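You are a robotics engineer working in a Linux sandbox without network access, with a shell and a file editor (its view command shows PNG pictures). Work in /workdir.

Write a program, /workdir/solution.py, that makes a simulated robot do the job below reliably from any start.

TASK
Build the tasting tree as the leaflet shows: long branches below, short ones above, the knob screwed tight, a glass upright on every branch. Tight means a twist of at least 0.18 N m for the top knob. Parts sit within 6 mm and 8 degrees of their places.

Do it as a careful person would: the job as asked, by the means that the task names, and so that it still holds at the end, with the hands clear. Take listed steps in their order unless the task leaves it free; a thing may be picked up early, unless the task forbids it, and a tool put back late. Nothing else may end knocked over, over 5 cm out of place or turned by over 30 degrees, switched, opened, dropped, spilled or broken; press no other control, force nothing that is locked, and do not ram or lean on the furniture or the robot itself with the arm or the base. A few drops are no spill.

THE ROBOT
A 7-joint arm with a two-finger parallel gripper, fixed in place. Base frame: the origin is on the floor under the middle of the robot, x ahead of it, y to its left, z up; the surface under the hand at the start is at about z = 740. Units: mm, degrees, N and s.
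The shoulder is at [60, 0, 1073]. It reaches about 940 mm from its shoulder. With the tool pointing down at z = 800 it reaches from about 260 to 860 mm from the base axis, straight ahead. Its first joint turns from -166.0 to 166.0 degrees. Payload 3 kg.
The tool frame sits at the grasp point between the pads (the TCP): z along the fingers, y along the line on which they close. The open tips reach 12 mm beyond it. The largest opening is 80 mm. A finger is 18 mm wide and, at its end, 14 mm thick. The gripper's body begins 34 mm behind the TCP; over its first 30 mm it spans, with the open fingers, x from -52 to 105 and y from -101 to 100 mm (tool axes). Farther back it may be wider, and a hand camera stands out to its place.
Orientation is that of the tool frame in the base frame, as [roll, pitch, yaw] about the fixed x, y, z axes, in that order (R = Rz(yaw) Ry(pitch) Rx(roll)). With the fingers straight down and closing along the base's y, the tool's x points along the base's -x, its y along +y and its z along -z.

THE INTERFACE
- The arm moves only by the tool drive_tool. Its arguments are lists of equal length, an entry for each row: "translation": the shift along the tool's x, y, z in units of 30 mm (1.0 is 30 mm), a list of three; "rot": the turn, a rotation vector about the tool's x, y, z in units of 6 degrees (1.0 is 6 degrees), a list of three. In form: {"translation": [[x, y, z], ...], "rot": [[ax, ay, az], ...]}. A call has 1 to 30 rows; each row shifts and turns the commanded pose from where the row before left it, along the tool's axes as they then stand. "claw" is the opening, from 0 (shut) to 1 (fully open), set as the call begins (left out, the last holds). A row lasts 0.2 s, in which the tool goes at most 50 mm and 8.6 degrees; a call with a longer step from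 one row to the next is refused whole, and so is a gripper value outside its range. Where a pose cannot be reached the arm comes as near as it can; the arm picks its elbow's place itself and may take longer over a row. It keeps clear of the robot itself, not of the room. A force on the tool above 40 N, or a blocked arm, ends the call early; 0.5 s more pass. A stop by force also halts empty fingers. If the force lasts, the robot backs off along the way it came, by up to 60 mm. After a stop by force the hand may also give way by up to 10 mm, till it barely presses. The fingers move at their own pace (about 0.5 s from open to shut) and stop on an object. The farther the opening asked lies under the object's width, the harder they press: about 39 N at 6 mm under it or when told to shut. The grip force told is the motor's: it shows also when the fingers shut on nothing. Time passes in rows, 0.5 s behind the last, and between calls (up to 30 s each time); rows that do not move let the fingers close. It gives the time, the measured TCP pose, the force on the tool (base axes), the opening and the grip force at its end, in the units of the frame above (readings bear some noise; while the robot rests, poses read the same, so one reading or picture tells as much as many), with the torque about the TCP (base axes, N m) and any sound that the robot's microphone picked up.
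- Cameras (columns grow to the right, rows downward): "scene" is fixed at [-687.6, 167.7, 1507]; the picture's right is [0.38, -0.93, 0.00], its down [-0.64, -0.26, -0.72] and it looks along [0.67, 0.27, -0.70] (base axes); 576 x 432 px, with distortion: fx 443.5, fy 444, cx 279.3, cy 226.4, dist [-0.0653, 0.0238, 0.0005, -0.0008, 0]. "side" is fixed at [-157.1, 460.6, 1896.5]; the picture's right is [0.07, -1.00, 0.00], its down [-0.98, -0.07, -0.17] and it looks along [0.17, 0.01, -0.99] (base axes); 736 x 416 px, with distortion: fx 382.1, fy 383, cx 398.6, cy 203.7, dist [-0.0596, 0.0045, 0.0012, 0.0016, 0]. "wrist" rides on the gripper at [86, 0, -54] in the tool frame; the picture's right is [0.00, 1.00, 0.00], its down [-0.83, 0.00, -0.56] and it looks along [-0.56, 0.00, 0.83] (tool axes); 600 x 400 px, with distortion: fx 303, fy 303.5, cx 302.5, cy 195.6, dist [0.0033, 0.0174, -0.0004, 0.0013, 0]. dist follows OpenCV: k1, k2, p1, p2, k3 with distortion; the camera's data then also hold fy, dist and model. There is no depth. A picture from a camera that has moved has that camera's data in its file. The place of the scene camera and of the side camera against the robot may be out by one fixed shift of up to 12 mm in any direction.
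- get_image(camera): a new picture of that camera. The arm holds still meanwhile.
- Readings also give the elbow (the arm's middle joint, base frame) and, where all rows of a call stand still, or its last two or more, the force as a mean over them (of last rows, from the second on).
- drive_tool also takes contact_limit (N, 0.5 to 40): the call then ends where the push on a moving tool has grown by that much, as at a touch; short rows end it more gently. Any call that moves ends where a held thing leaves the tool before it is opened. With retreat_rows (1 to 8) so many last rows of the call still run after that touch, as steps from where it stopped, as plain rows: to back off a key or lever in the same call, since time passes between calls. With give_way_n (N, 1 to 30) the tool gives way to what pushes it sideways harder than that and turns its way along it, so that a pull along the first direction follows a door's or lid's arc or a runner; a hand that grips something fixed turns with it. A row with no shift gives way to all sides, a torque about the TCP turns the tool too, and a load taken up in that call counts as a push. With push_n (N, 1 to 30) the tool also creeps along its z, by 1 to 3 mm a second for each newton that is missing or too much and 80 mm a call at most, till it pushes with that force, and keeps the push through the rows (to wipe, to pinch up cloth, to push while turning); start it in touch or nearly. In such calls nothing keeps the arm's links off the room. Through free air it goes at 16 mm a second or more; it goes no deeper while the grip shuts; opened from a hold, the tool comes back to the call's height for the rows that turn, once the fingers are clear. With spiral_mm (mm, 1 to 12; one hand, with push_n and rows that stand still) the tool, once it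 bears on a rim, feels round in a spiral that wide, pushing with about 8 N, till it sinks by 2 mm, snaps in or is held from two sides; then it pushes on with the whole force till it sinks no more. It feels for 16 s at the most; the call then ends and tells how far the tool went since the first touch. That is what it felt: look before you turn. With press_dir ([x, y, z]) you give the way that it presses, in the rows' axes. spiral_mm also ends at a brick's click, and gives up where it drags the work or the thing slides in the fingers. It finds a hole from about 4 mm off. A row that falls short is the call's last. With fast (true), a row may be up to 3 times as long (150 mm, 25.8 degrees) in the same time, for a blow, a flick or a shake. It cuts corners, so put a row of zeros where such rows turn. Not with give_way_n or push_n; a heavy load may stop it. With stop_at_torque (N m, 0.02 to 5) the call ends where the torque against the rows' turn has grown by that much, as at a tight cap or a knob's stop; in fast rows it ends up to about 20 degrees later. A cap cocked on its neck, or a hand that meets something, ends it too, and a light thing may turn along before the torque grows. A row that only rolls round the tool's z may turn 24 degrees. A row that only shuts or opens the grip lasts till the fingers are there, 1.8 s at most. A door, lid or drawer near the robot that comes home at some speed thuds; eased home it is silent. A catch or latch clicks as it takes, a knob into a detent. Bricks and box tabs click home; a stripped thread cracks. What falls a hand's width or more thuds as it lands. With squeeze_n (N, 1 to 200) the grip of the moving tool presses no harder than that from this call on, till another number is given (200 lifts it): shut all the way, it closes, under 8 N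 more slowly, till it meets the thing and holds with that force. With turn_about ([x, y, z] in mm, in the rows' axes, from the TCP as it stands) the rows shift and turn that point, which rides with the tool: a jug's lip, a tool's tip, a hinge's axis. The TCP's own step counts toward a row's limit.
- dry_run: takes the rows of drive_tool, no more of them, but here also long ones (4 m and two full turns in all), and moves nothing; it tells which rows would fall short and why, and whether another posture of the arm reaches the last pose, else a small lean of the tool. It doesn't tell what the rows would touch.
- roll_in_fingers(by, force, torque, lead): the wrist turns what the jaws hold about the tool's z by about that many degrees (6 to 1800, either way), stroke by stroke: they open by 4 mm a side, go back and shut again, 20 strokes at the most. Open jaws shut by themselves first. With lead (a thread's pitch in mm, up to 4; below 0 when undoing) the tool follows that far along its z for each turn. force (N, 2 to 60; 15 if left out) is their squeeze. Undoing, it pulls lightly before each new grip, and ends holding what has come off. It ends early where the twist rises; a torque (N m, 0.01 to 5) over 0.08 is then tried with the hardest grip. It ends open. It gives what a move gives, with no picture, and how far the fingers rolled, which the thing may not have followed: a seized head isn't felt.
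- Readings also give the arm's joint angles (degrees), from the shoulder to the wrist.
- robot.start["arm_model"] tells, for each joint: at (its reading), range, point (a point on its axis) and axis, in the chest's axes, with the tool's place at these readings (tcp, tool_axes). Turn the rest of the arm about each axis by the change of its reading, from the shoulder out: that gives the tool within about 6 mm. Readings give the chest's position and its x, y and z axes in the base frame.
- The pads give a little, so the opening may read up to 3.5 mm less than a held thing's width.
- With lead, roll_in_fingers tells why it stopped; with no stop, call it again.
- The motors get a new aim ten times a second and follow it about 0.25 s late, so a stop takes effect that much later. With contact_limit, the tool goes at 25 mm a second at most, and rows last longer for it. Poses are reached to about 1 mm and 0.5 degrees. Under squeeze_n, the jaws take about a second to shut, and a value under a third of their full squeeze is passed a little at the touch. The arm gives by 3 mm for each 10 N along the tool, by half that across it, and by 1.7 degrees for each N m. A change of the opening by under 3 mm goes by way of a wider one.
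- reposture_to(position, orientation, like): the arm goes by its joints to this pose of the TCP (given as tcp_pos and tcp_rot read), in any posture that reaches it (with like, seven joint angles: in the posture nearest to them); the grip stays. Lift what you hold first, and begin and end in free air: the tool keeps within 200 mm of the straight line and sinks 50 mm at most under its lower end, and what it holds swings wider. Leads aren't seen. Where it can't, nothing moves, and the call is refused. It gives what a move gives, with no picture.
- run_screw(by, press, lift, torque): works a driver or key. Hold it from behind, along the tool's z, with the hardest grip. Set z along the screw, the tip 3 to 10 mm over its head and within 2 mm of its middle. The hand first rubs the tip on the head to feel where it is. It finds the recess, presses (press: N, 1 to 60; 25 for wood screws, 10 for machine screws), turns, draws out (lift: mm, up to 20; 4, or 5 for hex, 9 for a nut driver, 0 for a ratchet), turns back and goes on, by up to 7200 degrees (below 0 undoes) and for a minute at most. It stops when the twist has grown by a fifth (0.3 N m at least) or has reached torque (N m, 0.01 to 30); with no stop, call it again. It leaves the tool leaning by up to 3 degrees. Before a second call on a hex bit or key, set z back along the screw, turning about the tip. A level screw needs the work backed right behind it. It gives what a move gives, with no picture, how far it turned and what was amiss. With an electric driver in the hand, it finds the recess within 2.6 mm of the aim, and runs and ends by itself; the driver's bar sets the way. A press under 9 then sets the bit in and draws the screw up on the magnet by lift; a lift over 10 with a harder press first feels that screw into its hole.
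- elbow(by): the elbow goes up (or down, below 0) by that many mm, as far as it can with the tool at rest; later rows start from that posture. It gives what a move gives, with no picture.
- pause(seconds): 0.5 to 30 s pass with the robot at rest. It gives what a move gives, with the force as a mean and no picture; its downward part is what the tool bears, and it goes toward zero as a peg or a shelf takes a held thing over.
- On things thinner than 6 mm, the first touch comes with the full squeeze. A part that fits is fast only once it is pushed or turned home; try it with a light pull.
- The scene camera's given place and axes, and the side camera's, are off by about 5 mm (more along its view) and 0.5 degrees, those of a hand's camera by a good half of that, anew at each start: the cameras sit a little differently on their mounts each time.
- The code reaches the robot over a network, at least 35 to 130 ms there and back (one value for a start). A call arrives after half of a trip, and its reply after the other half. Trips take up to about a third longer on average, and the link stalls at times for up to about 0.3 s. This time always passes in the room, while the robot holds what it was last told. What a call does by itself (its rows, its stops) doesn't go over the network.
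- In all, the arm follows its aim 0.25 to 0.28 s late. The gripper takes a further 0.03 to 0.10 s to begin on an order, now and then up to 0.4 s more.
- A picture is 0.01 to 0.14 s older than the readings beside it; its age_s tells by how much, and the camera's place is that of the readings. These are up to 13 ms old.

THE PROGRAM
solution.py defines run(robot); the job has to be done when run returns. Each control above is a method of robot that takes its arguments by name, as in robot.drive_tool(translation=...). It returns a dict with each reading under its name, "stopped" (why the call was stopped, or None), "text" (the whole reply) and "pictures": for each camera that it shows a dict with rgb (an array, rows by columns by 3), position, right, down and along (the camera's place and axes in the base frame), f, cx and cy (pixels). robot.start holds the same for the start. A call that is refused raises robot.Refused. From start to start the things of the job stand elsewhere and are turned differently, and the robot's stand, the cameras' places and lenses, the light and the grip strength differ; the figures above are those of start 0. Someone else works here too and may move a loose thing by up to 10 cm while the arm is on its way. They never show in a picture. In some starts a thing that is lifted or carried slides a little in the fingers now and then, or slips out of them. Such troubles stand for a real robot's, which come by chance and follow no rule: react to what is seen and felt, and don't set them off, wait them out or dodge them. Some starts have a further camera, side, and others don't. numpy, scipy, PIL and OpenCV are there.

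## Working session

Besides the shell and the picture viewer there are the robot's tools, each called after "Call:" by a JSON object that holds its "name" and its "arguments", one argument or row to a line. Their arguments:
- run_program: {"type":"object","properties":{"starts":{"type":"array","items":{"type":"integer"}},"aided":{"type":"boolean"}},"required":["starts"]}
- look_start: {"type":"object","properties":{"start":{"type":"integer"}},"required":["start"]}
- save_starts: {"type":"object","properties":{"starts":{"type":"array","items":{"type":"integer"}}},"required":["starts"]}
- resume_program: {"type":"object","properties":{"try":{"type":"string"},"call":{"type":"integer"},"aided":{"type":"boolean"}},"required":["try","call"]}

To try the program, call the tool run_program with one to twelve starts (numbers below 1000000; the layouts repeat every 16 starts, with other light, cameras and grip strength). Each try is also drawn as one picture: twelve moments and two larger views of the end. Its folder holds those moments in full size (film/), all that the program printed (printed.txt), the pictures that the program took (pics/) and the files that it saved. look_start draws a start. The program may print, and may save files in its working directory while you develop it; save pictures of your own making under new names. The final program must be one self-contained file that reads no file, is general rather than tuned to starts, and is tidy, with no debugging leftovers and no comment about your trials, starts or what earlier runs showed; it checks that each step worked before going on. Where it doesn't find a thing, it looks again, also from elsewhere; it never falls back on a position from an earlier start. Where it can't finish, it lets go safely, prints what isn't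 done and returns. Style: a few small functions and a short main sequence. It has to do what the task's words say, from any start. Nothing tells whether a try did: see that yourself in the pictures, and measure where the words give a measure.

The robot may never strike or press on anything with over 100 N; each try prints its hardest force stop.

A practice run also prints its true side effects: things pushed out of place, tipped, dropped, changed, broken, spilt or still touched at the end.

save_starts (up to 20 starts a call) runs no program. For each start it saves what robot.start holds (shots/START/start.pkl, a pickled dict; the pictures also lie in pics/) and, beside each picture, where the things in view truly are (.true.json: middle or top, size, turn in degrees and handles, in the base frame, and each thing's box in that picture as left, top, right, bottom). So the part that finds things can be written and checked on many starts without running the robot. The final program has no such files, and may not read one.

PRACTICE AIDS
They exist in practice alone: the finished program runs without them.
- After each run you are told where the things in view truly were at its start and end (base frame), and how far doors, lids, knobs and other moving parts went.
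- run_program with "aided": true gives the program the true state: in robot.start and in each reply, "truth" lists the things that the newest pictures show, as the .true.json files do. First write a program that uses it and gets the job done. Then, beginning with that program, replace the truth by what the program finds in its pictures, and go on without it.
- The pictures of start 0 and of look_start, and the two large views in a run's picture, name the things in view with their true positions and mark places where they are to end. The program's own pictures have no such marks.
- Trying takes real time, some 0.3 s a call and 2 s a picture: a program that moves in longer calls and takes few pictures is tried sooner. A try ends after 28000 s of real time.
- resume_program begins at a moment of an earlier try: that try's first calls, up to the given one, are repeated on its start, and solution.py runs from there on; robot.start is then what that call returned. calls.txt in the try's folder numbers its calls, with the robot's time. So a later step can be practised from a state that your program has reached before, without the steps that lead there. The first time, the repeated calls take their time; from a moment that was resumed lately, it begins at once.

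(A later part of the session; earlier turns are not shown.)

```bash
cd /workdir; cat src/e_cell.py src/f_choose.py
```

```text
# ---------------------------------------------------------------- the work place

SWEEPS = ((495, 0, -17), (600, 60, -25), (420, 170, -34))
SEATED = (1, 1, 1, 0.3, 1, 1)
KNOB_TRAVEL = 5.5


def climb(hand, level):
    """Poses from the hand's up to a level: straight up, or partly inwards where the reach ends."""
    top = at_height(hand, level)
    if top[2, 3] < hand[2, 3] + 2:
        return [hand]
    if forearm_of(top)[1] > 0 or level < LOW_TOP + 20:
        return [hand, top]
    return [hand, raised(hand, max(LOW_TOP - hand[2, 3], 2)), within_reach(top)]


def legs(corners):
    return [pose for a, b in zip(corners, corners[1:]) for pose in glide(a, b, 30.0)]


class Cell:
    """The arm, and what is known of the things round it."""

    def __init__(self, robot):
        self.robot, self.arm = robot, Arm(robot)
        self.drift, self.mount, self.calibrated = np.eye(4), np.eye(4), False
        self.steps, self.tight = leaflet_steps(), False
        self.leaflet, self.tree, self.loose, self.table = None, None, [], None
        self.held, self.grip, self.origin = None, None, None

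    def places(self, filled):
        return [place for step in self.steps for place in step if (place.pose is not None) == filled]

    def due(self):
        """The empty places of the first step that is not done."""
        return next(filter(None, ([place for place in step if place.pose is None] for step in self.steps)), [])

    def missing(self):
        return (collections.Counter(place.kind for place in self.places(False))
                - collections.Counter(part.kind for part in self.loose))

    def besides(self, *parts):
        return [part for part in [self.leaflet, self.tree, self.held] + self.loose if part and part not in parts]

    def fill(self, place, pose):
        place.pose = pose
        self.tree.shape = tree_shape([(place.kind, place.pose) for place in self.places(True)])

    # ------------------------------------------------------------ moving about

    def top(self):
        return self.tree.cloud[:, 2].max() if self.tree else TABLE_Z + 250

    def level(self):
        """The height of the hand at which it, and what it holds, pass over the tree."""
        return self.top() + 25 + (self.grip[2, 3] if self.held else 15)

    def clears(self, hands, parts):
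        """Whether the hand at these poses, and what it holds, keep well off the parts."""
        if self.leaflet is None:
            return True
        room = Room([part for part in parts if part])
        return all(room.gap(hand) > 10 and (
            not self.held or room.gap_round(self.held.kind, hand @ inverse(self.grip)) > 10) for hand in hands)

    def way_to(self, goal, turn):
        """Up, across where the leaflet lets the hand pass, and down; the wrist ends at the turn given."""
        step = HANDLING[self.held.kind].pace if self.held else 45.0
        for level in self.level() + np.arange(0, 200, 20):
            up, down = (climb(pose, level) for pose in (self.arm.aim, goal))
            *across, end = glide(up[-1], down[-1], step, turn - self.arm.wrist)
            across = [within_reach(hand) for hand in across] + [end]
            if self.clears(across, [self.leaflet]):
                break
        return legs(up) + across + legs(down[::-1])

    def go(self, goal, turn, **options):
        self.arm.follow(self.way_to(goal, turn), **options)
        if self.arm.reply["stopped"]:
            raise Trouble("a move was stopped: %s" % self.arm.reply["stopped"])
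        return distance(self.arm.pose, goal) < 8 and np.linalg.norm(turn_of(inverse(goal) @ self.arm.pose)) < 3

    def unwind(self, turn=45.0):
        """Brings the arm back to its plain posture, high over the table, if it has wandered from that."""
        if abs(self.arm.reply["joint angles"][2]) > 35:
            angle = azimuth(self.arm.aim)
            rest = hand_at(apply(shift(*SHOULDER, rz=angle), [520, 0, TABLE_Z + 350]), angle + turn)
            if not self.go(rest, turn):
                self.arm.follow(legs(climb(self.arm.aim, rest[2, 3])))
            before = np.round(self.arm.reply["joint angles"]), self.arm.reply["clock"]  #dev
            self.arm.straighten(rest)
            print("  unwind", *before, np.round(self.arm.reply["joint angles"]), self.arm.reply["clock"])  #dev

    def travel(self, goal, **options):
        """Goes to a pose over the top of things, in another posture if need be; tells whether the hand got there."""
        usual = wrist_turn(goal)
        if self.go(goal, usual, **options):
            return True
        for turn in [usual] + [other for other in (usual - 360, usual + 360) if -150 < other < 240]:
            print("  fell short", round(usual), round(turn), self.arm.reply["joint angles"])  #dev
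            self.unwind(np.clip(turn, -90, 180))
            if self.go(goal, turn, **options):
                return True
        return False

    # ------------------------------------------------------------ looking

    def look(self):
        view = View(self.robot.get_image(camera="wrist")["pictures"]["wrist"], self.arm.pose, self.arm.opening)
        view.camera = self.drift @ view.stated @ self.mount
        if self.held:
            self.held.pose = view.hand @ inverse(self.grip)
        return view

    def look_from(self, hand, **options):
        """A picture from a pose, or from as near it as the reach, the tree and the leaflet allow."""
        for _ in range(20):
            if self.clears([within_reach(hand)], [self.leaflet, self.tree]):
                break
            hand = hand @ shift(*-15 * CAMERA_LOOKS)
        self.travel(within_reach(hand), **options)
        return self.look()

    def look_round(self, point):
        """Close pictures of a point from four sides."""
        outward = bearing(point[:2] - SHOULDER)
        return [self.look_from(looking_at(point, outward + heading, lean, 250), claw=1.0)
                for heading, lean in ((170, 0), (90, -25), (0, 0), (-80, -25))]

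    def overview(self, radius, turn, lean):
        """Pictures from high above, along the table as far as it is seen to go."""
        fixed = [View(picture) for name, picture in self.robot.start["pictures"].items() if name != "wrist"]
        angles, views = list(np.arange(-40.0, 111, 25)), []
        while True:
            top = table_top(fixed + views, 25.0)[:, :2] - SHOULDER
            spans = bearing(top[np.hypot(*top.T) < 750].T)
            over = [angle for angle in angles if spans.min() + 5 < angle < spans.max() - 5]
            if not over:
                return views
            now = azimuth(self.arm.pose)
            angle = min(over if views else (over[0], over[-1]), key=lambda angle: abs(angle - now))
            angles.remove(angle)
            point = apply(shift(*SHOULDER, rz=angle), [radius, 0, TABLE_Z + 445])
            views.append(self.look_from(hand_at(point, angle + turn, lean), claw=1.0))

    # ------------------------------------------------------------ taking stock

    def refit(self, part, views, span=6.0, play=ON_TABLE):
        """Takes a part's pose from pictures, if they show it near where it was."""
        trial, others = part.copy(), self.besides(part)
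        scan(trial, views, others, mesh(span, 1.0), yaws([0] if part.kind in ROUND else [0, -4, 4]))
        if not part.fallen:
            fit(trial, views, others, play)
        trace("refit", part, trial, views, others)  #dev
        if support(trial, views, others)[0] < SEEN:
            return False
        part.pose = trial.pose
        return True

    def check(self, place, views):
        """Records, and tells, whether the pictures show a part sitting in a place."""
        self.fill(place, None)
        seat = raised(self.tree.pose @ place.seat, 0.6 * KNOB_TRAVEL * (place.kind == "knob" and not self.tight))
        part = Part(place.kind, seat)
        if self.refit(part, views, 3.0, SEATED) and distance(part.pose, seat) < 4.5 and tilt_of(part.pose) < 5:
            self.fill(place, inverse(self.tree.pose) @ part.pose if place.kind in DISH_AT else place.seat)
        return place.pose is not None

    def calibrate(self, views):
        """Finds how the camera sits on the hand, from pictures of the bare foot from four sides."""
        equations = np.vstack([np.hstack([np.eye(3), -view.hand[:3, :3]]) for view in views] + [np.eye(6)[2:3]])
        offsets = np.concatenate([view.hand[:3, 3] - view.stated[:3, 3] for view in views] + [[0]])
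        drift, foot = shift(*np.linalg.lstsq(equations, offsets, rcond=None)[0][:3]), self.tree.copy()
        for view in views:
            view.camera = drift @ view.stated
        scan(foot, views, [], mesh(9, 1.5), yaws([0]))
        fit(foot, views, play=(5, 5, 3, 0, 0, 5), reaches=(8, 6, 4, 3, 2, 1.5, 1.5), mount_play=(3, 3, 5, .5, .5, .5))
        trace("calibrate", self.tree, foot, views, [])  #dev
        if min(support(foot, [view])[0] for view in views) < 0.55:
            raise Trouble("the foot did not stay in its place")
        self.drift, self.mount = drift, inverse(drift @ views[0].stated) @ views[0].camera
        self.tree.pose, self.calibrated = foot.pose, True

    def inspect(self):
        """Takes the tree's pose from close pictures, and checks its glasses and the places that are due."""
        views = self.look_round(np.r_[self.tree.at[:2], self.top() - 105])
        if not self.calibrated:
            self.calibrate(views)
        elif not self.refit(self.tree, views):
            raise Trouble("the tree did not stay in its place")
        for place in itertools.chain(*self.steps):
            if place in self.due() or place.kind == "glass" and place.pose is not None:
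                self.check(place, views)
        return views

    def find_tree(self, views, grid):
        """Tells whether the pictures show the foot, in its old place or anywhere else."""
        if self.places(True) and self.refit(self.tree, views):
            return True
        found = find_foot(self.tree or Part("foot", np.eye(4)), views, grid, [self.leaflet])
        if found and self.calibrated:
            found.pose[2, 3] = self.tree.at[2]
        self.tree = found or self.tree
        return found is not None

    def search_fallen(self, views):
        """Looks closely at what stands out from the table and the tree, for parts that are missing."""
        near = self.tree.at + mesh(150, 6.0)
        points = np.vstack([table_top(views, 6.0) + [0, 0, z] for z in (10, 22)]
                           + [near + [0, 0, z] for z in range(34, 200, 12)])
        for spot in strange_spots(views, points, self.besides()):
            if self.missing():
                close = self.look_round(spot)
                others = [other for other in self.besides() if other is self.leaflet
                          or np.linalg.norm(other.at - spot) < 280]
                part = best_seen([find_fallen(kind, spot, close, others) for kind in self.missing()], close, others)
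                trace("fallen", Part(part.kind, shift(*spot)), part, close, others)  #dev
                if part.score > SEEN:
                    self.loose.append(part)

    def survey(self):
        """Finds the leaflet, the tree and the loose parts, from other sides too if some are missing."""
        seen, close, self.loose = [], [], []
        for sweep in SWEEPS:
            views = self.overview(*sweep)
            seen += views
            self.leaflet, self.table, grid = find_leaflet(seen), table_top(seen, 20.0), table_top(seen, 3.0)
            if not close and self.find_tree(views, grid):
                close = self.inspect()
                for view in seen:
                    view.camera = self.drift @ view.stated @ self.mount
            if close:
                grid[:, 2] = self.table[:, 2] = self.tree.at[2]
                self.loose += find_parts(self.missing(), views, grid, self.besides())
                if self.missing() and sweep != SWEEPS[0]:
                    self.search_fallen(seen + close)
                if not self.missing():
                    return
        if not close:
            raise Trouble("the foot was not found")
# ---------------------------------------------------------------- choosing how to move a part

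class Plan(NamedTuple):
    grip: np.ndarray   # the hand in the part's frame
    pick: np.ndarray   # the part's pose, in the like turn that goes with the grip
    index: int         # of the seat
    turn: np.ndarray   # of the part on that seat


def ranked(room, kind, poses, grip, top=LOW_TOP):
    """Costs, indices and turns of the poses at which a part can be held in a grip, the best first."""
    options = [(room.cost(pose @ turn @ grip, top), index, turn)
               for index, pose in enumerate(poses) for turn in yaws(HANDLING[kind].turns)]
    return sorted((option for option in options if option[0] < np.inf), key=lambda option: option[0])


def lies(part):
    return part.kind in ROUND and tilt_of(part.pose) > 45


def grips_for(part):
    return LYING_GRIPS[part.kind] if lies(part) else HANDLING[part.kind].grips


def mounting_grips(part):
    """On the tree a branch needs the camera outside."""
    return [grip for grip in grips_for(part) if not (part.kind in DISH_AT and grip[0, 0] < 0)]


def make_plan(cell, part, seats, grips, loose):
    """The easiest way to bring a part to one of some seats that avoids the loose parts given."""
    room, options = Room([cell.leaflet, cell.tree] + loose, part.kind), []
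    taken = [bool(loose) and Room(loose).gap_round(part.kind, seat) < 5 for seat in seats]
    for rank, grip in enumerate(grips):
        picks = ranked(room, part.kind, [part.pose], grip)
        puts = picks and [put for put in ranked(room, part.kind, seats, grip, HIGH_TOP) if not taken[put[1]]]
        if puts:
            options.append((picks[0][0] + puts[0][0] + 6 * rank / len(grips), grip, picks, puts))
        if len(options) > 2 and min(option[0] for option in options) < 4:
            break
    cell.unwind()
    for _, grip, picks, puts in sorted(options, key=lambda option: option[0])[:5]:
        for _, _, turn in picks[::2][:3]:
            hand = part.pose @ turn @ grip
            fetch = [backed(hand, HOVER), hand, at_height(hand, LOW_TOP)]
            if cell.arm.can_pass(fetch):
                for _, index, seated in puts[:4]:
                    goal = seats[index] @ seated @ grip
                    if cell.arm.can_pass([fetch[-1], at_height(goal, HIGH_TOP), goal, backed(goal, HOVER)]):
                        return Plan(grip, part.pose @ turn, index, seated)
                break
    return None


def blockers(part, plan, seat, loose):
    """The loose parts that are in the way of a plan."""
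    rooms = [(other, Room([other], part.kind)) for other in loose]
    return [other for other, room in rooms if room.gap_round(part.kind, seat) < 5
            or room.cost(plan.pick @ plan.grip) + room.cost(seat @ plan.turn @ plan.grip) == np.inf]


def crowded_out(cell, part):
    """Whether the growing tree would come too near a loose part, or leave no way to grip it."""
    if np.linalg.norm((part.at - cell.tree.at)[:2]) > 300:
        return False
    places = list(itertools.chain(*cell.steps))
    before = itertools.takewhile(lambda place: place.kind != part.kind, places)
    whole, then = (Part("foot", cell.tree.pose, tree_shape([(place.kind, place.seat) for place in some]))
                   for some in (places, before))
    room = Room([cell.leaflet, then], part.kind)
    if Room([whole]).gap_round(part.kind, part.pose) < 6 or room.gap_over(part.kind, part.pose) < 6:
        return True
    return not any(room.cost(part.pose @ turn @ grip) < 35
                   for grip in mounting_grips(part) for turn in yaws(HANDLING[part.kind].turns))


def hemmed_in(cell, pose):
    """Whether the leaflet or the arm's reach would keep the hand from some place of a tree at this pose."""
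    members = []
    for step in cell.steps:
        kind = step[0].kind
        room = Room([cell.leaflet, Part("foot", pose, tree_shape(members))], kind)
        hands = [turn @ grip for grip in mounting_grips(Part(kind, pose)) for turn in yaws(HANDLING[kind].turns)
                 if grip[2, 2] < -0.85]
        for place in step:
            seat = raised(pose @ place.seat, HANDLING[kind].stop)
            if Room([cell.leaflet]).gap_over(kind, seat) < 3 or all(
                    room.cost(seat @ hand, HIGH_TOP) == np.inf for hand in hands):
                return True
        members += [(kind, place.seat) for place in step]
    return False


def way_to_room(cell):
    """The shortest straight, free shift that takes the bare foot to where the tree can be built, or None."""
    room, foot = Room(cell.besides(cell.tree)), cell.tree.pose
    for way in sorted(mesh(120, 15.0), key=np.linalg.norm):
        if (all(room.gap_round("foot", shift(*way * t) @ foot) > 4 for t in (0.25, 0.5, 0.75, 1))
                and inset(cell, (foot[:3, 3] + way)[None, :2])[0] > 90
                and not hemmed_in(cell, shift(*way) @ foot) and not hemmed_in(cell, shift(*0.75 * way) @ foot)):
            return way
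    return None


def inset(cell, spots):
    """How far inside the table's edge some spots are."""
    edges = ConvexHull(cell.table[:, :2]).equations
    return -(spots @ edges[:, :2].T + edges[:, 2]).max(1)


def free_seats(cell, part):
    """Poses on a roomy spot of the table, from which the part is easy to fetch."""
    spots = cell.table[:, :2]
    radius, angle = np.hypot(*(spots - SHOULDER).T), bearing((spots - SHOULDER).T)
    room = KDTree(np.vstack([other.cloud[:, :2] for other in cell.besides(part)])).query(spots)[0]
    merit = np.minimum(room, 150) - 0.03 * np.hypot(*(spots - part.at[:2]).T) - 0.1 * np.abs(radius - 600)
    merit -= np.maximum(270 - np.hypot(*(spots - cell.tree.at[:2]).T), 0)
    merit[(inset(cell, spots) < 75) | (radius < 370) | (radius > 740) | (angle > 118)] = -np.inf
    best = merit.argmax()
    if part.kind not in DISH_AT:
        return [shift(*cell.table[best])]
    middle = shift(-0.6 * DISH_AT[part.kind])
    return [shift(*cell.table[best], rz=angle[best] + turn) @ middle for turn in range(120, 361, 30)]
```

```bash
cd /workdir; cat src/g_steps.py src/h_main.py
```

```text
# ---------------------------------------------------------------- handling parts

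PITCH, TWIST = 1.25, 0.26


def check_hold(arm, kind):
    if abs(arm.opening - HANDLING[kind].width) > 4.5:
        raise Trouble("the %s is not between the fingers" % kind)


def check_grip(cell, view):
    """Takes the held part's pose in the fingers from a picture; it may have slid or swung there."""
    kind, rated = cell.held.kind, []
    check_hold(cell.arm, kind)
    shape = Shape([Placed(SHAPES[kind], inverse(cell.grip))])
    for search in (False, True):
        held = Part(kind, view.hand, shape)
        if search:
            shifts = mesh(12, 1.0, np.array([[0, 0, 1.0], view.hand[:3, 0] / 2])) - [0, 0, 9]
            scan(held, [view], [], shifts, [shift(ry=angle) for angle in range(-36, 37, 3)])
        fit(held, [view], play=(3, 0.5, 3, 0.5, 4, 1), reaches=(8, 6, 4, 3, 2))
        rated.append((support(held, [view])[0] - 0.03 * search, held.pose @ inverse(cell.grip)))
        if rated[0][0] > 0.6:
            break
    score, pose = max(rated, key=lambda pair: pair[0])
    trace("inhand", cell.held, Part(kind, pose), [view], [])  #dev
    if score < 0.35:
        raise Trouble("the %s is not seen in the fingers" % kind)
    cell.held.pose, cell.grip = pose, inverse(pose) @ view.hand


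def align(arm, goal):
    """Steps up to a pose till the hand stands there well."""
    for _ in range(3):
        if not arm.move(goal, 4.0, still=2, contact_limit=6):
            raise Trouble("the hand met something")
        if np.linalg.norm((arm.pose - goal)[:2, 3]) < 0.9:
            return


def reach_for(cell, part, grip):
    """Brings the open fingers round a part, after a look at it from close by; gives the hand's goal."""
    arm = cell.arm
    if not cell.travel(backed(part.pose @ grip, HOVER), claw=HANDLING[part.kind].opening / 80):
        raise Trouble("the %s is out of reach" % part.kind)
    if not cell.refit(part, [cell.look()]):
        raise Trouble("the %s is not where it was" % part.kind)
    goal = part.pose @ grip
    if not arm.follow(glide(arm.aim, backed(goal, 35), 5.0, ease=False)
                      + glide(backed(goal, 35), goal, 5.0, ease=False) + [goal], contact_limit=4):
        raise Trouble("the hand met something on its way to the %s" % part.kind)
    return goal


def pick(cell, part, plan):
    arm = cell.arm
    part.pose = plan.pick
    goal = reach_for(cell, part, plan.grip)
    arm.rest(5, claw=0.0, squeeze_n=HANDLING[part.kind].squeeze)
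    tell(cell, "shut", goal)  #dev
    check_hold(arm, part.kind)
    cell.loose.remove(part)
    cell.held, cell.grip, cell.origin = part, inverse(part.pose) @ arm.pose, goal
    cell.grip[:3, 3] -= cell.grip[:3, 1] * (cell.grip[:3, 1] @ (cell.grip - plan.grip)[:3, 3])
    if not arm.move(raised(arm.aim, 20), 5.0, contact_limit=8):
        cell.held = None
        raise Trouble("the %s did not come up" % part.kind)
    check_hold(arm, part.kind)


def back_off(arm):
    arm.follow(glide(arm.aim, backed(arm.aim, 20), 5.0, ease=False)
               + glide(backed(arm.aim, 20), backed(arm.aim, HOVER), 15.0))


def release(cell):
    cell.arm.rest(4, claw=HANDLING[cell.held.kind].opening / 80)
    cell.held = None
    back_off(cell.arm)


def set_down(cell, goal):
    """Stands the held part on the table, where the hand's pose for that is about known."""
    arm = cell.arm
    if not cell.travel(raised(goal, 85)):
        raise Trouble("the place for the %s is out of reach" % cell.held.kind)
    if arm.move(raised(goal, 8), 5.0, contact_limit=4):
        arm.move(raised(goal, -8), 1.5, contact_limit=3)
    tell(cell, "set down", goal)  #dev
    release(cell)


def park(cell, part):
    """Stands a loose part on a free spot of the table; tells whether there was a way to do that."""
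    seats = free_seats(cell, part)
    plan = make_plan(cell, part, seats, grips_for(part), [p for p in cell.loose if p is not part])
    if plan is None or part.parked > 1:
        return False
    print("Moving a %s to a free spot." % part.kind)
    pick(cell, part, plan)
    seat = seats[plan.index] @ plan.turn
    if part.fallen:
        check_grip(cell, cell.look_from(raised(seat @ cell.grip, 85)))
    set_down(cell, seat @ cell.grip)
    part.pose, part.fallen, part.parked = seat, False, part.parked + 1
    cell.loose.append(part)
    if not cell.refit(part, [cell.look()]):
        raise Trouble("the %s did not stay where it was put" % part.kind)
    return True


def shift_foot(cell, way):
    """Carries the bare foot by its rod, just off the table."""
    arm, foot, grip = cell.arm, cell.tree, HANDLING["foot"].grips[0]
    options = ranked(Room(cell.besides(foot), "foot"), "foot", [foot.pose], grip)
    if not options:
        raise Trouble("the foot cannot be gripped")
    print("Moving the foot to where the tree has room.")
    start = reach_for(cell, foot, options[0][2] @ grip)
    arm.rest(5, claw=0.0, squeeze_n=200)
    check_hold(arm, "foot")
    end = shift(*way) @ start
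    if arm.follow(glide(start, raised(start, 12), 2.0) + [shift(*way * t) @ raised(start, 12)
                                                          for t in np.linspace(0, 1, 20)]):
        tell(cell, "carried", end)  #dev
        arm.move(end, 1.5, still=2)
    tell(cell, "foot down", end)  #dev
    arm.rest(4, claw=HANDLING["foot"].opening / 80)
    back_off(arm)
    foot.pose = shift(*way) @ foot.pose
    cell.inspect()


def look_at_tree(cell, hand):
    """From beside the pose, where the held part hides little, checks the grip and the tree's place."""
    room = Room([cell.leaflet])
    sides = [within_reach(at_height(hand, cell.level()) @ shift(y=side)) for side in (-125, 125)]
    view = cell.look_from(min(sides, key=lambda side: room.cost(side) + distance(side, cell.arm.aim) / 100))
    check_grip(cell, view)
    known = cell.tree.pose
    if not cell.refit(cell.tree, [view], 8.0):
        raise Trouble("the tree is not where it was")
    if distance(cell.tree.pose, known) < 2 and abs(turn_of(inverse(known) @ cell.tree.pose)[2]) < 1.5:
        cell.tree.pose = known


def push_home(cell, seat):
    """Pushes the held part down, feeling for the hole where it gets no farther; tells whether it is home."""
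    arm, kind = cell.arm, cell.held.kind
    way, height, spirals = HANDLING[kind], np.inf, 0 if kind == "glass" else 2

    def way_left():
        return (arm.pose @ inverse(cell.grip) - seat)[2, 3] - way.stop

    for limit in (4, 6, 6, 6, 6, 6):
        upright = seat @ shift(ry=-0.7 * (kind in DISH_AT))
        upright[:3, 3] = (arm.aim @ inverse(cell.grip))[:3, 3]
        end = raised(upright, seat[2, 3] + way.stop - 4 - upright[2, 3])
        poses = glide(upright @ cell.grip, end @ cell.grip, 3.0 if way.entry > 50 else 1.5, ease=False)
        arm.follow(poses + poses[-1:], give_way_n=1, contact_limit=limit)
        tell(cell, "pushed", seat @ cell.grip)  #dev
        check_hold(arm, kind)
        stuck = way_left() > height - 1.5
        if way_left() < (min(4.5, (way.entry - way.stop) / 2) if stuck else 2.2):
            return True
        if stuck and not spirals:
            return False
        if stuck:
            spirals -= 1
            arm.rest(5, 1.0, push_n=4, spiral_mm=4, press_dir=(-arm.aim[2, :3]).tolist())
            tell(cell, "spiral", seat @ cell.grip)  #dev
        height = way_left()
        if height < 2.2:
            return True
    return False


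def lower(cell, seat):
    """Brings the held part down on its seat, or else up again; tells whether it is home."""
    arm, kind = cell.arm, cell.held.kind
    entry = HANDLING[kind].entry
    if not cell.travel(raised(seat @ cell.grip, max(cell.level() - (seat @ cell.grip)[2, 3], entry + 8))):
        raise Trouble("the place of the %s is out of reach" % kind)
    if not arm.move(raised(seat @ cell.grip, entry + 8), 5.0, contact_limit=5):
        raise Trouble("the %s met something over the tree" % kind)
    view = cell.look()
    check_grip(cell, view)
    print("  tree under the hand %.2f/%d" % support(cell.tree, [view], [cell.held]))  #dev
    if support(cell.tree, [view], [cell.held])[0] < 0.25:
        raise Trouble("the tree is not under the hand")
    align(arm, raised(seat @ cell.grip, entry + 4))
    if push_home(cell, seat):
        return True
    arm.move(raised(arm.aim, seat[2, 3] + entry + 8 - (arm.aim @ inverse(cell.grip))[2, 3]), 3.0)
    return False


def mount(cell, part, place, plan):
    """Fetches a part, puts it in its place on the tree, and checks that it sits there."""
    pick(cell, part, plan)
    for _ in range(3):
        look_at_tree(cell, cell.tree.pose @ place.seat @ plan.turn @ cell.grip)
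        if lower(cell, cell.tree.pose @ place.seat @ plan.turn):
            release(cell)
            if not cell.check(place, [cell.look()]):
                raise Trouble("the %s does not sit in its place" % part.kind)
            return
    raise Trouble("the %s would not go in" % part.kind)


def takes_twist(arm):
    """Whether the knob, turned slowly in the hardest grip, stands up to the twist that counts as tight."""
    arm.rest(5, 1.0, claw=0.0, squeeze_n=200)
    check_hold(arm, "knob")
    start = arm.pose  #dev
    print("  torque", arm.reply["torque"])  #dev
    arm.follow([arm.aim @ shift(rz=0.4 * row) for row in range(1, 31)], stop_at_torque=TWIST)
    print("  twist", arm.reply["torque"], arm.reply["stopped"], six(inverse(start) @ arm.pose), arm.reply["text"][-200:])  #dev
    held = "torque" in (arm.reply["stopped"] or "")
    arm.rest(4, 1.0, claw=0.55)
    return held


def roll_tight(cell):
    """Starts the gripped knob on its thread, and rolls it down; tells whether it has become tight."""
    arm = cell.arm
    arm.follow([arm.aim @ shift(rz=min(7.5 * row, 60)) for row in range(1, 11)], 1.0, push_n=4, stop_at_torque=0.1)
    for _ in range(6):
        tell(cell, "roll", cell.tree.pose)  #dev
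        arm.note(cell.robot.roll_in_fingers(by=1080, force=15, lead=PITCH, torque=TWIST))
        tell(cell, "roll end", cell.tree.pose)  #dev
        if arm.reply["stopped"] and takes_twist(arm):
            return True
    return False


def tighten(cell, place):
    """Screws down the knob that stands on the stud, and checks that it has gone down."""
    arm, grip = cell.arm, HANDLING["knob"].grips[0]
    seat = raised(cell.tree.pose @ place.seat, KNOB_TRAVEL)
    options = ranked(Room([cell.leaflet], "knob"), "knob", [seat], grip)
    if not options or not cell.travel(backed(seat @ options[0][2] @ grip, 40), claw=0.6):
        raise Trouble("the knob on the tree is out of reach")
    if not cell.check(place, [cell.look()]):
        raise Trouble("the knob is not on the stud")
    align(arm, seat @ options[0][2] @ grip)
    arm.rest(5, claw=0.0, squeeze_n=200)
    check_hold(arm, "knob")
    cell.tight = roll_tight(cell)
    tell(cell, "rolled", cell.tree.pose)  #dev
    back_off(arm)
    if not (cell.check(place, [cell.look()]) and cell.tight):
        raise Trouble("the knob is not screwed down tight")
# ---------------------------------------------------------------- the job

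MOST_SETBACKS = 4


def advance(cell):
    """Puts the next part on the tree, or else clears the way for it."""
    places = cell.due()
    kind = places[0].kind
    seats = [raised(cell.tree.pose @ place.seat, HANDLING[kind].stop) for place in places]
    parts = sorted((part for part in cell.loose if part.kind == kind), key=lambda p: distance(p.pose, cell.tree.pose))
    for part in parts:
        plan = make_plan(cell, part, seats, mounting_grips(part), [p for p in cell.loose if p is not part])
        if plan:
            return mount(cell, part, places[plan.index], plan)
    for part in parts:
        plan = make_plan(cell, part, seats, mounting_grips(part), [])
        others = [p for p in cell.loose if p is not part]
        if any(park(cell, p) for p in (blockers(part, plan, seats[plan.index], others) if plan else []) + [part]):
            return
    raise Trouble("found no %s that can be brought to the tree" % kind)


def clear_hand(cell):
    """Puts back what is still in the hand, opens it, and lifts it clear."""
    arm = cell.arm
    if cell.held and arm.opening > 3:
        set_down(cell, cell.origin)
    cell.held = None
    arm.rest(3, claw=min(arm.opening + 10, 80) / 80)
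    arm.follow(legs(climb(arm.aim, cell.level())))


def make_room(cell):
    """Stands up fallen parts, and moves what the tree would grow over, or the foot if the tree has no room."""
    for part in list(cell.loose):
        if part.fallen or crowded_out(cell, part):
            park(cell, part)
    if not cell.places(True) and hemmed_in(cell, cell.tree.pose):
        way = way_to_room(cell)
        if way is not None:
            shift_foot(cell, way)
            make_room(cell)


def build(cell):
    """Looks at everything afresh, does the steps that are left, and inspects the tree."""
    clear_hand(cell)
    cell.unwind()
    cell.survey()
    print([p.kind[0] for p in cell.loose])  #dev
    make_room(cell)
    while cell.due():
        save(cell)  #dev
        knob = next((place for place in cell.places(True) if place.kind == "knob"), None)
        if knob and not cell.tight:
            tighten(cell, knob)
        else:
            advance(cell)
    cell.inspect()
    if cell.due():
        raise Trouble("a glass is no longer in its place")


def give_up(cell):
    try:
        clear_hand(cell)
    except (Trouble, cell.robot.Refused) as trouble:
        print("The hand could not be cleared: %s." % trouble)
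    left = collections.Counter(place.kind for place in cell.places(False))
    notes = ["%d x %s not in place" % (count, kind) for kind, count in left.items()]
    print("Not done: %s." % ("; ".join(notes + ["the knob is not tight"] * (not cell.tight)) or "the last inspection"))


def run(robot):
    robot = devlog.Rec(robot)  #dev
    cell, setbacks = Cell(robot), collections.Counter()
    while max(setbacks.values(), default=0) < MOST_SETBACKS:
        try:
            build(cell)
            print("The tree is built, with the knob tight and a glass on every branch.")
            return
        except (Trouble, robot.Refused) as trouble:
            print("Setback: %s." % trouble)
            setbacks[len(cell.places(True))] += 1
    give_up(cell)
```

```bash
cd /workdir; cat devtail.py devlog.py lib.py sim.py simrun.py freeze.sh shots.sh jl.py; nproc; free -g
```

```text
"dev helpers, exec'd after the sources"
import sys,pickle,os,time
sys.path.insert(0,'/workdir')
import devlog
np.set_printoptions(precision=2,suppress=True,linewidth=170)
CELL=[None]
T0=time.time()
def save(cell,name=None):
    name=name or 'p%d'%len(cell.places(True));P=[p for p in [cell.leaflet,cell.tree,cell.held]+cell.loose]
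    pickle.dump(dict(st={k:getattr(cell,k) for k in('drift','mount','table','grip','origin')},parts=[p and (p.kind,p.pose) for p in P],places=[p.pose for s in cell.steps for p in s],aim=cell.arm.aim),open(name+'.ck','wb'))
    print('CK',name,'call',cell.robot.n,'t',cell.arm.reply['clock'],'real',round(time.time()-T0))
def trace(tag,part,trial,views,others):
    sc=support(trial,views,others);print(f'  {tag} {part.kind} #{SHOT[0]}',six(inverse(part.pose)@trial.pose),f'{sc[0]:.2f}/{sc[1]}');shot(views[-1],[trial],others)
def six(p): return np.r_[p[:3,3],turn_of(p)]
def tell(cell,tag,ref=None):
    r=cell.arm.reply;a=cell.arm
    print(tag,'t',r['clock'],'F',a.force,'w',r['gripper_width'],'' if ref is None else np.r_[(a.pose-ref)[:3,3],turn_of(inverse(ref)@a.pose)],(r['stopped'] or '')[11:50],{k[:150]:v for k,v in r.items() if k not in KNOWN and not k.startswith('stopped in')} or '')
KNOWN={'clock','tcp_pos','tcp_rot','wrist_force','torque','gripper_width','gripper_force','joint angles','elbow','stopped','text','pictures','truth','mean force','chest position','chest axes','stops so far',"joints allow a turn about the tool's z of"}
SHOT=[0]
def shot(view,parts,others=None):
    im=(255*(view.lens['rgb'][:,:,::-1]/255.)**.7).astype(np.uint8).copy()
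    for p in parts:
        for u in view.outline(p,parts if others is None else others)[1]: cv2.circle(im,tuple(np.round(u*16).astype(int).tolist()),8,(255,0,255),-1,cv2.LINE_AA,4)
    cv2.imwrite('shot%03d.jpg'%SHOT[0],im);SHOT[0]+=1
"""Development only: records every call of a run so that it can be replayed offline."""
import pickle,time
class Rec:
    def __init__(s,robot):
        s._r=robot;s.start=robot.start;s.Refused=robot.Refused;s._f=open('log.pkl','wb');pickle.dump(('start',{},robot.start),s._f);s.n=0
    def __getattr__(s,name):
        def call(**kw):
            try: r=getattr(s._r,name)(**kw)
            except s.Refused as e:
                pickle.dump((name,kw,e.args),s._f);s._f.flush();raise
            s.n+=1;s.last=r;pickle.dump((name,kw,r),s._f);s._f.flush();return r
        return call
def load(d):
    out=[]
    with open(d+'/log.pkl','rb') as f:
        while True:
            try: out.append(pickle.load(f))
            except EOFError: return out
class End(BaseException): pass
class Replay:
    class Refused(Exception): pass
    def __init__(s,d):
        s.log=load(d);s.start=s.log[0][2];s.n=0
    def __getattr__(s,name):
        def call(**kw):
            s.n+=1
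            if s.n>=len(s.log): raise End('log over')
            n,k,r=s.log[s.n]
            if n!=name: raise End(f'diverged at {s.n}: {name} instead of {n}')
            if isinstance(r,tuple): raise s.Refused(*r)
            return r
        return call
"dev: loads the sources as one module"
import glob as _g
for _f in sorted(_g.glob('/workdir/src/[a-y]_*.py')): exec(compile(open(_f).read(),_f,'exec'))
np.set_printoptions(precision=2,suppress=True,linewidth=170)
import devlog,json,pickle
from mont import mont
def pose_of(r):
    p=shift(*r['tcp_pos']);p[:3,:3]=Rotation.from_euler('xyz',r['tcp_rot'],degrees=True).as_matrix();return p
def views_of(d,mount=np.eye(4),drift=(0,0,0)):
    L=devlog.load(d);V=[];last=None
    for i,(n,k,r) in enumerate(L):
        if not isinstance(r,dict): continue
        if 'tcp_pos' in r: last=r
        if 'wrist' in (r.get('pictures') or {}):
            v=View(r['pictures']['wrist'],pose_of(last),last['gripper_width']);v.camera=shift(*drift)@v.stated@mount;v.call=i;v.truth=r.get('truth');V.append(v)
    return V,L
NAMES={'tree foot':'foot','trunk sleeve':'sleeve','upper hub':'hub','tasting glass':'glass'}
def truth_part(t):
    k=NAMES.get(t['name'],t['name']);c=t['centre'];p=shift(c[0],c[1],c[2]-t['size'][2]/2,rz=t['yaw'])
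    if 'branch' in k: p=p@shift(-(t['size'][0]/2-3.7))
    return Part(k,p)
def draw(view,parts,Z=1,others=None,crop=False,size=400):
    im=(255*(view.lens['rgb'][:,:,::-1]/255.)**.7).astype(np.uint8);uv=[view.outline(p,parts if others is None else others)[1] for p in parts];uv=np.vstack(uv+[np.zeros((0,2))])
    if crop and len(uv):
        lo,hi=uv.min(0),uv.max(0);Z=size/((hi-lo).max()+24);m=(lo+hi)/2;A=np.array([[Z,0,size/2-Z*m[0]],[0,Z,size/2-Z*m[1]]]);sz=(size,size)
    elif crop: return np.zeros((size,size,3),np.uint8)
    else: A=np.array([[Z,0,0],[0,Z,0.]]);sz=(int(im.shape[1]*Z),int(im.shape[0]*Z))
    im=cv2.warpAffine(im,A,sz,flags=cv2.INTER_CUBIC)
    for u in uv: cv2.circle(im,tuple(np.round((A@np.r_[u,1])*16).astype(int).tolist()),12 if Z>1.2 else 6,(255,0,255),-1,cv2.LINE_AA,4)
    return im
def survey_dir(s): return f'/workdir/runs/00{7 if s<8 else 8}_start{s}'
"offline: the planner and the paths, on a kinematic stand-in"
exec(open('/workdir/lib.py').read())
import sys,time,builtins
def trace(*a): pass
def tell(*a): pass
def save(*a): pass
LOG=[];OUT=[]
def print(*a): OUT.append(' '.join(map(str,a)))
class Fake:
    class Refused(Exception): pass
    def __init__(s,start):
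        s.pose=pose_of(start);s.w=80;s.clock=0;s.turn=wrist_turn(s.pose);s.start=s.reply();s.cell=None;s.min={}
    def reply(s):
        return dict(tcp_pos=s.pose[:3,3].tolist(),tcp_rot=Rotation.from_matrix(s.pose[:3,:3]).as_euler('xyz',degrees=True).tolist(),gripper_width=s.w,wrist_force=[0,0,0],stopped=None,clock=s.clock,**{'joint angles':[0]*6+[-s.turn]})
    def note(s,k,v):
        import inspect as I
        if v<s.min.get(k,(1e9,))[0]: s.min[k]=(round(float(v),1),len(s.cell.places(True)),[f.function for f in I.stack(0) if f.function in('pick','set_down','look_at_tree','lower','tighten','look_round','release')][:1])
    def drive_tool(s,translation,rot,claw=None,**k):
        assert len(translation)<=30
        c=s.cell
        if claw is not None: s.w=claw*80 if claw else 0
        if c.held and s.w==0: s.w=HANDLING[c.held.kind].width
        others=[p for p in c.besides(c.held) if p is not TARGET[0]];room=Room(others);room.boxes=np.array([(b.frame[:3,3],b.half) for b in PALM+fingers(s.w or HANDLING[TARGET[0].kind].width if TARGET[0] else s.w or 30)])
        for t,w in zip(translation,rot):
            assert np.linalg.norm(t)*30<=50 and np.linalg.norm(w)*6<=8.6
            s.pose=s.pose@shift(*np.array(t)*30,*np.array(w)*6);s.clock+=.2
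            s.turn+=wrap(wrist_turn(s.pose)-s.turn)
            if np.any(t) or np.any(w):
                if TARGET[1]: continue
                s.note('hand',room.gap(s.pose) if s.pose[2,3]>770 or room.gap(s.pose)<2 else 30);(room.gap(s.pose)<1) and OUT.append(f'way hit {len(c.places(True))} z{s.pose[2,3]:.0f} w{s.w} {c.held and c.held.kind} {[p.kind for p in others if (lambda r:(setattr(r,"boxes",room.boxes),r.gap(s.pose))[1])(Room([p]))<1][:2]}');s.note('crook',-10*forearm_of(s.pose)[0][:3,2]@s.pose[:3,2]);s.note('spare',forearm_of(s.pose)[1]);s.note('wrist',min(s.turn+135,235-s.turn))
                if c.held:
                    P=s.pose@inverse(c.grip);near=np.linalg.norm((P[:3,3]-c.tree.at)[:2])<110 and np.hypot(*t[:2])<.2
                    s.note('held',Room([p for p in others if not(near and p is c.tree)]).gap_round(c.held.kind,P))
        s.clock+=.5;return s.reply()
    def dry_run(s,translation,rot):
        p=s.pose
        for t,w in zip(translation,rot): p=p@shift(*np.array(t)*30,*np.array(w)*6)
        return {'would fall short':1} if not -135<wrist_turn(p)<236 else {}
TARGET=[None,False]
_reach=reach_for
def reach_for(cell,part,grip):
    TARGET[0]=part;return _reach(cell,part,grip)
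_pick=pick
def pick(cell,part,plan):
    LOG.append((part.kind,round(float(np.degrees(np.arccos(-plan.grip[2,2]))))));_pick(cell,part,plan);TARGET[0]=None
Cell.look=lambda s:None
Cell.refit=lambda *a:True
def check_hold(*a): pass
def check_grip(*a): pass
def support(*a): return 1,100
def push_home(cell,seat): cell.arm.move(raised(seat@cell.grip,HANDLING[cell.held.kind].stop),5.);return True
def roll_tight(cell): return True
_t=tighten
_sf=shift_foot
def shift_foot(cell,way):
    OUT.append(f'way {way}');TARGET[1]=True;_sf(cell,way);TARGET[:]=None,False
def tighten(cell,place):
    TARGET[1]=True;_t(cell,place);TARGET[1]=False
def layout(s):
    try: return pickle.load(open(f'v/lay{s}.pkl','rb'))
    except FileNotFoundError: pass
    V,L=views_of(survey_dir(s),pickle.load(open(f'v/mount{s}.pkl','rb')))
    d=dict(start={k:L[0][2][k] for k in('tcp_pos','tcp_rot')},table=table_top(V[:7],20.),P=[(k,p) for k,p,sc in pickle.load(open(f'v/parts{s}.pkl','rb')) if sc>.45])
    pickle.dump(d,open(f'v/lay{s}.pkl','wb'));return d
def simulate(s,seed=0,edit=None):
    d=layout(s);P=[Part(k,p.copy()) for k,p in d['P']];robot=Fake(d['start']);cell=robot.cell=Cell(robot);LOG.clear();OUT.clear()
    cell.leaflet=[p for p in P if p.kind=='leaflet'][0];cell.tree=[p for p in P if p.kind=='foot'][0];cell.loose=[p for p in P if p.kind not in('foot','leaflet')];cell.table=d['table']
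    rng=np.random.default_rng(seed*100+s);note=''
    if seed:
        m=cell.tree if seed%2 else cell.loose[rng.integers(19)];old=m.pose;eq=ConvexHull(cell.table[:,:2]).equations
        for _ in range(300):
            m.pose=shift(rz=rng.uniform(0,360))@shift(rng.uniform(40,100));m.pose=shift(*m.pose[:3,3])@old@shift(rz=rng.uniform(-25,25))
            if Room(cell.besides(m)).gap_round(m.kind,m.pose)>4 and (m.cloud[:,:2]@eq[:,:2].T+eq[:,2]).max()<0 and KDTree(m.cloud[:,:2]).query(cell.leaflet.cloud[:,:2])[0].min()>6: break
        else: m.pose=old
        note=f'moved {m.kind} by {distance(old,m.pose):.0f}'
    if edit: note+=edit(cell,rng)
    cell.survey=lambda:cell.look_round(np.r_[cell.tree.at[:2],cell.top()-105]);cell.inspect=cell.survey
    t=time.time();res='ok'
    try: build(cell)
    except Trouble as e: res='FAIL '+str(e)
    builtins.print(s,seed,note,res,len(cell.places(True)),'foot r',round(radius_of(cell.tree.pose)),'parks',sum('Moving a' in o for o in OUT),[o for o in OUT if 'way' in o][:3],'t',round(robot.clock),'cpu',round(time.time()-t),robot.min,''.join(f'{k[0]}{l or ""} ' for k,l in LOG),flush=True)
    return cell
if __name__=='__main__':
    for seed in eval(sys.argv[2]):
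        for s in eval(sys.argv[1]): simulate(s,seed)
"offline: the planner and the paths, on a kinematic stand-in"
exec(open('/workdir/simlib.py').read())
import sys,time,builtins
def trace(*a): pass
def tell(*a): pass
def save(*a): pass
LOG=[];OUT=[]
def print(*a): OUT.append(' '.join(map(str,a)))
class Fake:
    class Refused(Exception): pass
    def __init__(s,start):
        s.pose=pose_of(start);s.w=80;s.clock=0;s.turn=wrist_turn(s.pose);s.start=s.reply();s.cell=None;s.min={}
    def reply(s):
        return dict(tcp_pos=s.pose[:3,3].tolist(),tcp_rot=Rotation.from_matrix(s.pose[:3,:3]).as_euler('xyz',degrees=True).tolist(),gripper_width=s.w,wrist_force=[0,0,0],stopped=None,clock=s.clock,**{'joint angles':[0]*6+[-s.turn]})
    def note(s,k,v):
        import inspect as I
        if v<s.min.get(k,(1e9,))[0]: s.min[k]=(round(float(v),1),len(s.cell.places(True)),[f.function for f in I.stack(0) if f.function in('pick','set_down','look_at_tree','lower','tighten','look_round','release')][:1])
    def drive_tool(s,translation,rot,claw=None,**k):
        assert len(translation)<=30
        c=s.cell
        if claw is not None: s.w=claw*80 if claw else 0
        if c.held and s.w==0: s.w=HANDLING[c.held.kind].width
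        others=[p for p in c.besides(c.held) if p is not TARGET[0]];room=Room(others);room.boxes=np.array([(b.frame[:3,3],b.half) for b in PALM+fingers(s.w or HANDLING[TARGET[0].kind].width if TARGET[0] else s.w or 30)])
        for t,w in zip(translation,rot):
            assert np.linalg.norm(t)*30<=50 and np.linalg.norm(w)*6<=8.6
            s.pose=s.pose@shift(*np.array(t)*30,*np.array(w)*6);s.clock+=.2
            s.turn+=wrap(wrist_turn(s.pose)-s.turn)
            if np.any(t) or np.any(w):
                if TARGET[1]: continue
                s.note('hand',room.gap(s.pose) if s.pose[2,3]>770 or room.gap(s.pose)<2 else 30);(room.gap(s.pose)<1) and OUT.append(f'way hit {len(c.places(True))} z{s.pose[2,3]:.0f} w{s.w} {c.held and c.held.kind} {[p.kind for p in others if (lambda r:(setattr(r,"boxes",room.boxes),r.gap(s.pose))[1])(Room([p]))<1][:2]}');s.note('crook',-10*forearm_of(s.pose)[0][:3,2]@s.pose[:3,2]);s.note('spare',forearm_of(s.pose)[1]);s.note('wrist',min(s.turn+135,235-s.turn))
                if c.held:
                    P=s.pose@inverse(c.grip);near=np.linalg.norm((P[:3,3]-c.tree.at)[:2])<110 and np.hypot(*t[:2])<.2
                    s.note('held',Room([p for p in others if not(near and p is c.tree)]).gap_round(c.held.kind,P))
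        s.clock+=.5;return s.reply()
    def dry_run(s,translation,rot):
        p=s.pose
        for t,w in zip(translation,rot): p=p@shift(*np.array(t)*30,*np.array(w)*6)
        return {'would fall short':1} if not -135<wrist_turn(p)<236 else {}
TARGET=[None,False]
_reach=reach_for
def reach_for(cell,part,grip):
    TARGET[0]=part;return _reach(cell,part,grip)
_pick=pick
def pick(cell,part,plan):
    LOG.append((part.kind,round(float(np.degrees(np.arccos(-plan.grip[2,2]))))));_pick(cell,part,plan);TARGET[0]=None
Cell.look=lambda s:None
Cell.refit=lambda *a:True
def check_hold(*a): pass
def check_grip(*a): pass
def support(*a): return 1,100
def push_home(cell,seat): cell.arm.move(raised(seat@cell.grip,HANDLING[cell.held.kind].stop),5.);return True
def roll_tight(cell): return True
_t=tighten
_sf=shift_foot
def shift_foot(cell,way):
    OUT.append(f'way {way}');TARGET[1]=True;_sf(cell,way);TARGET[:]=None,False
def tighten(cell,place):
    TARGET[1]=True;_t(cell,place);TARGET[1]=False
def layout(s):
    try: return pickle.load(open(f'v/lay{s}.pkl','rb'))
    except FileNotFoundError: pass
    V,L=views_of(survey_dir(s),pickle.load(open(f'v/mount{s}.pkl','rb')))
    d=dict(start={k:L[0][2][k] for k in('tcp_pos','tcp_rot')},table=table_top(V[:7],20.),P=[(k,p) for k,p,sc in pickle.load(open(f'v/parts{s}.pkl','rb')) if sc>.45])
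    pickle.dump(d,open(f'v/lay{s}.pkl','wb'));return d
def simulate(s,seed=0,edit=None):
    d=layout(s);P=[Part(k,p.copy()) for k,p in d['P']];robot=Fake(d['start']);cell=robot.cell=Cell(robot);LOG.clear();OUT.clear()
    cell.leaflet=[p for p in P if p.kind=='leaflet'][0];cell.tree=[p for p in P if p.kind=='foot'][0];cell.loose=[p for p in P if p.kind not in('foot','leaflet')];cell.table=d['table']
    rng=np.random.default_rng(seed*100+s);note=''
    if seed:
        m=cell.tree if seed%2 else cell.loose[rng.integers(19)];old=m.pose;eq=ConvexHull(cell.table[:,:2]).equations
        for _ in range(300):
            m.pose=shift(rz=rng.uniform(0,360))@shift(rng.uniform(40,100));m.pose=shift(*m.pose[:3,3])@old@shift(rz=rng.uniform(-25,25))
            if Room(cell.besides(m)).gap_round(m.kind,m.pose)>4 and (m.cloud[:,:2]@eq[:,:2].T+eq[:,2]).max()<0 and KDTree(m.cloud[:,:2]).query(cell.leaflet.cloud[:,:2])[0].min()>6: break
        else: m.pose=old
        note=f'moved {m.kind} by {distance(old,m.pose):.0f}'
    if edit: note+=edit(cell,rng)
    cell.survey=lambda:cell.look_round(np.r_[cell.tree.at[:2],cell.top()-105]);cell.inspect=cell.survey
    t=time.time();res='ok'
    try: build(cell)
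    except Trouble as e: res='FAIL '+str(e)
    builtins.print(s,seed,note,res,len(cell.places(True)),'foot r',round(radius_of(cell.tree.pose)),'parks',sum('Moving a' in o for o in OUT),[o for o in OUT if 'way' in o][:3],'t',round(robot.clock),'cpu',round(time.time()-t),robot.min,''.join(f'{k[0]}{l or ""} ' for k,l in LOG),flush=True)
    return cell
if __name__=='__main__':
    for seed in eval(sys.argv[2]):
        for s in eval(sys.argv[1]): simulate(s,seed)
#!/bin/bash
# frozen copy of the sources for background simulations
cd /workdir; rm -rf simsrc; cp -r src simsrc; sed 's#/workdir/src/#/workdir/simsrc/#' lib.py > simlib.py; sed 's#/workdir/lib.py#/workdir/simlib.py#' sim.py > simrun.py
#!/bin/bash
d=${D:-$(ls -d /workdir/runs/* | tail -1)}; cd /workdir; rm -f v/a.png; python mont.py v/a.png ${C:-3} ${S:-0.75} $(for n in "$@"; do printf "$d/shot%03d.jpg " $n; done)
"joint log: jl.py dir a b"
exec(open('/workdir/lib.py').read())
import sys
L=devlog.load(sys.argv[1]);a,b=int(sys.argv[2]),int(sys.argv[3]);aim=None
for i,(n,k,r) in enumerate(L):
    if not a<=i<=b: continue
    if n=='get_image': print(i,'img');continue
    if n=='dry_run': print(i,'dry',len(k['rot']),r['text'][:330].replace('\n',' | ') if isinstance(r,dict) else r);continue
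    if not isinstance(r,dict): print(i,n,r);continue
    p=pose_of(r)
    print(i,n[:5],len(k.get('rot',[])),'t',r['clock'],'az %.0f r %.0f z %.0f turn %.0f tilt %.0f'%(azimuth(p),radius_of(p),p[2,3],wrist_turn(p),180-tilt_of(p)),np.round(r['joint angles']).astype(int),r['wrist_force'],(r['stopped'] or '')[:70],{x:y for x,y in r.items() if 'short' in x or 'limit' in x} or '')
2
               total        used        free      shared  buff/cache   available
Mem:               3           0           3           0           0           3
Swap:              0           0           0
```

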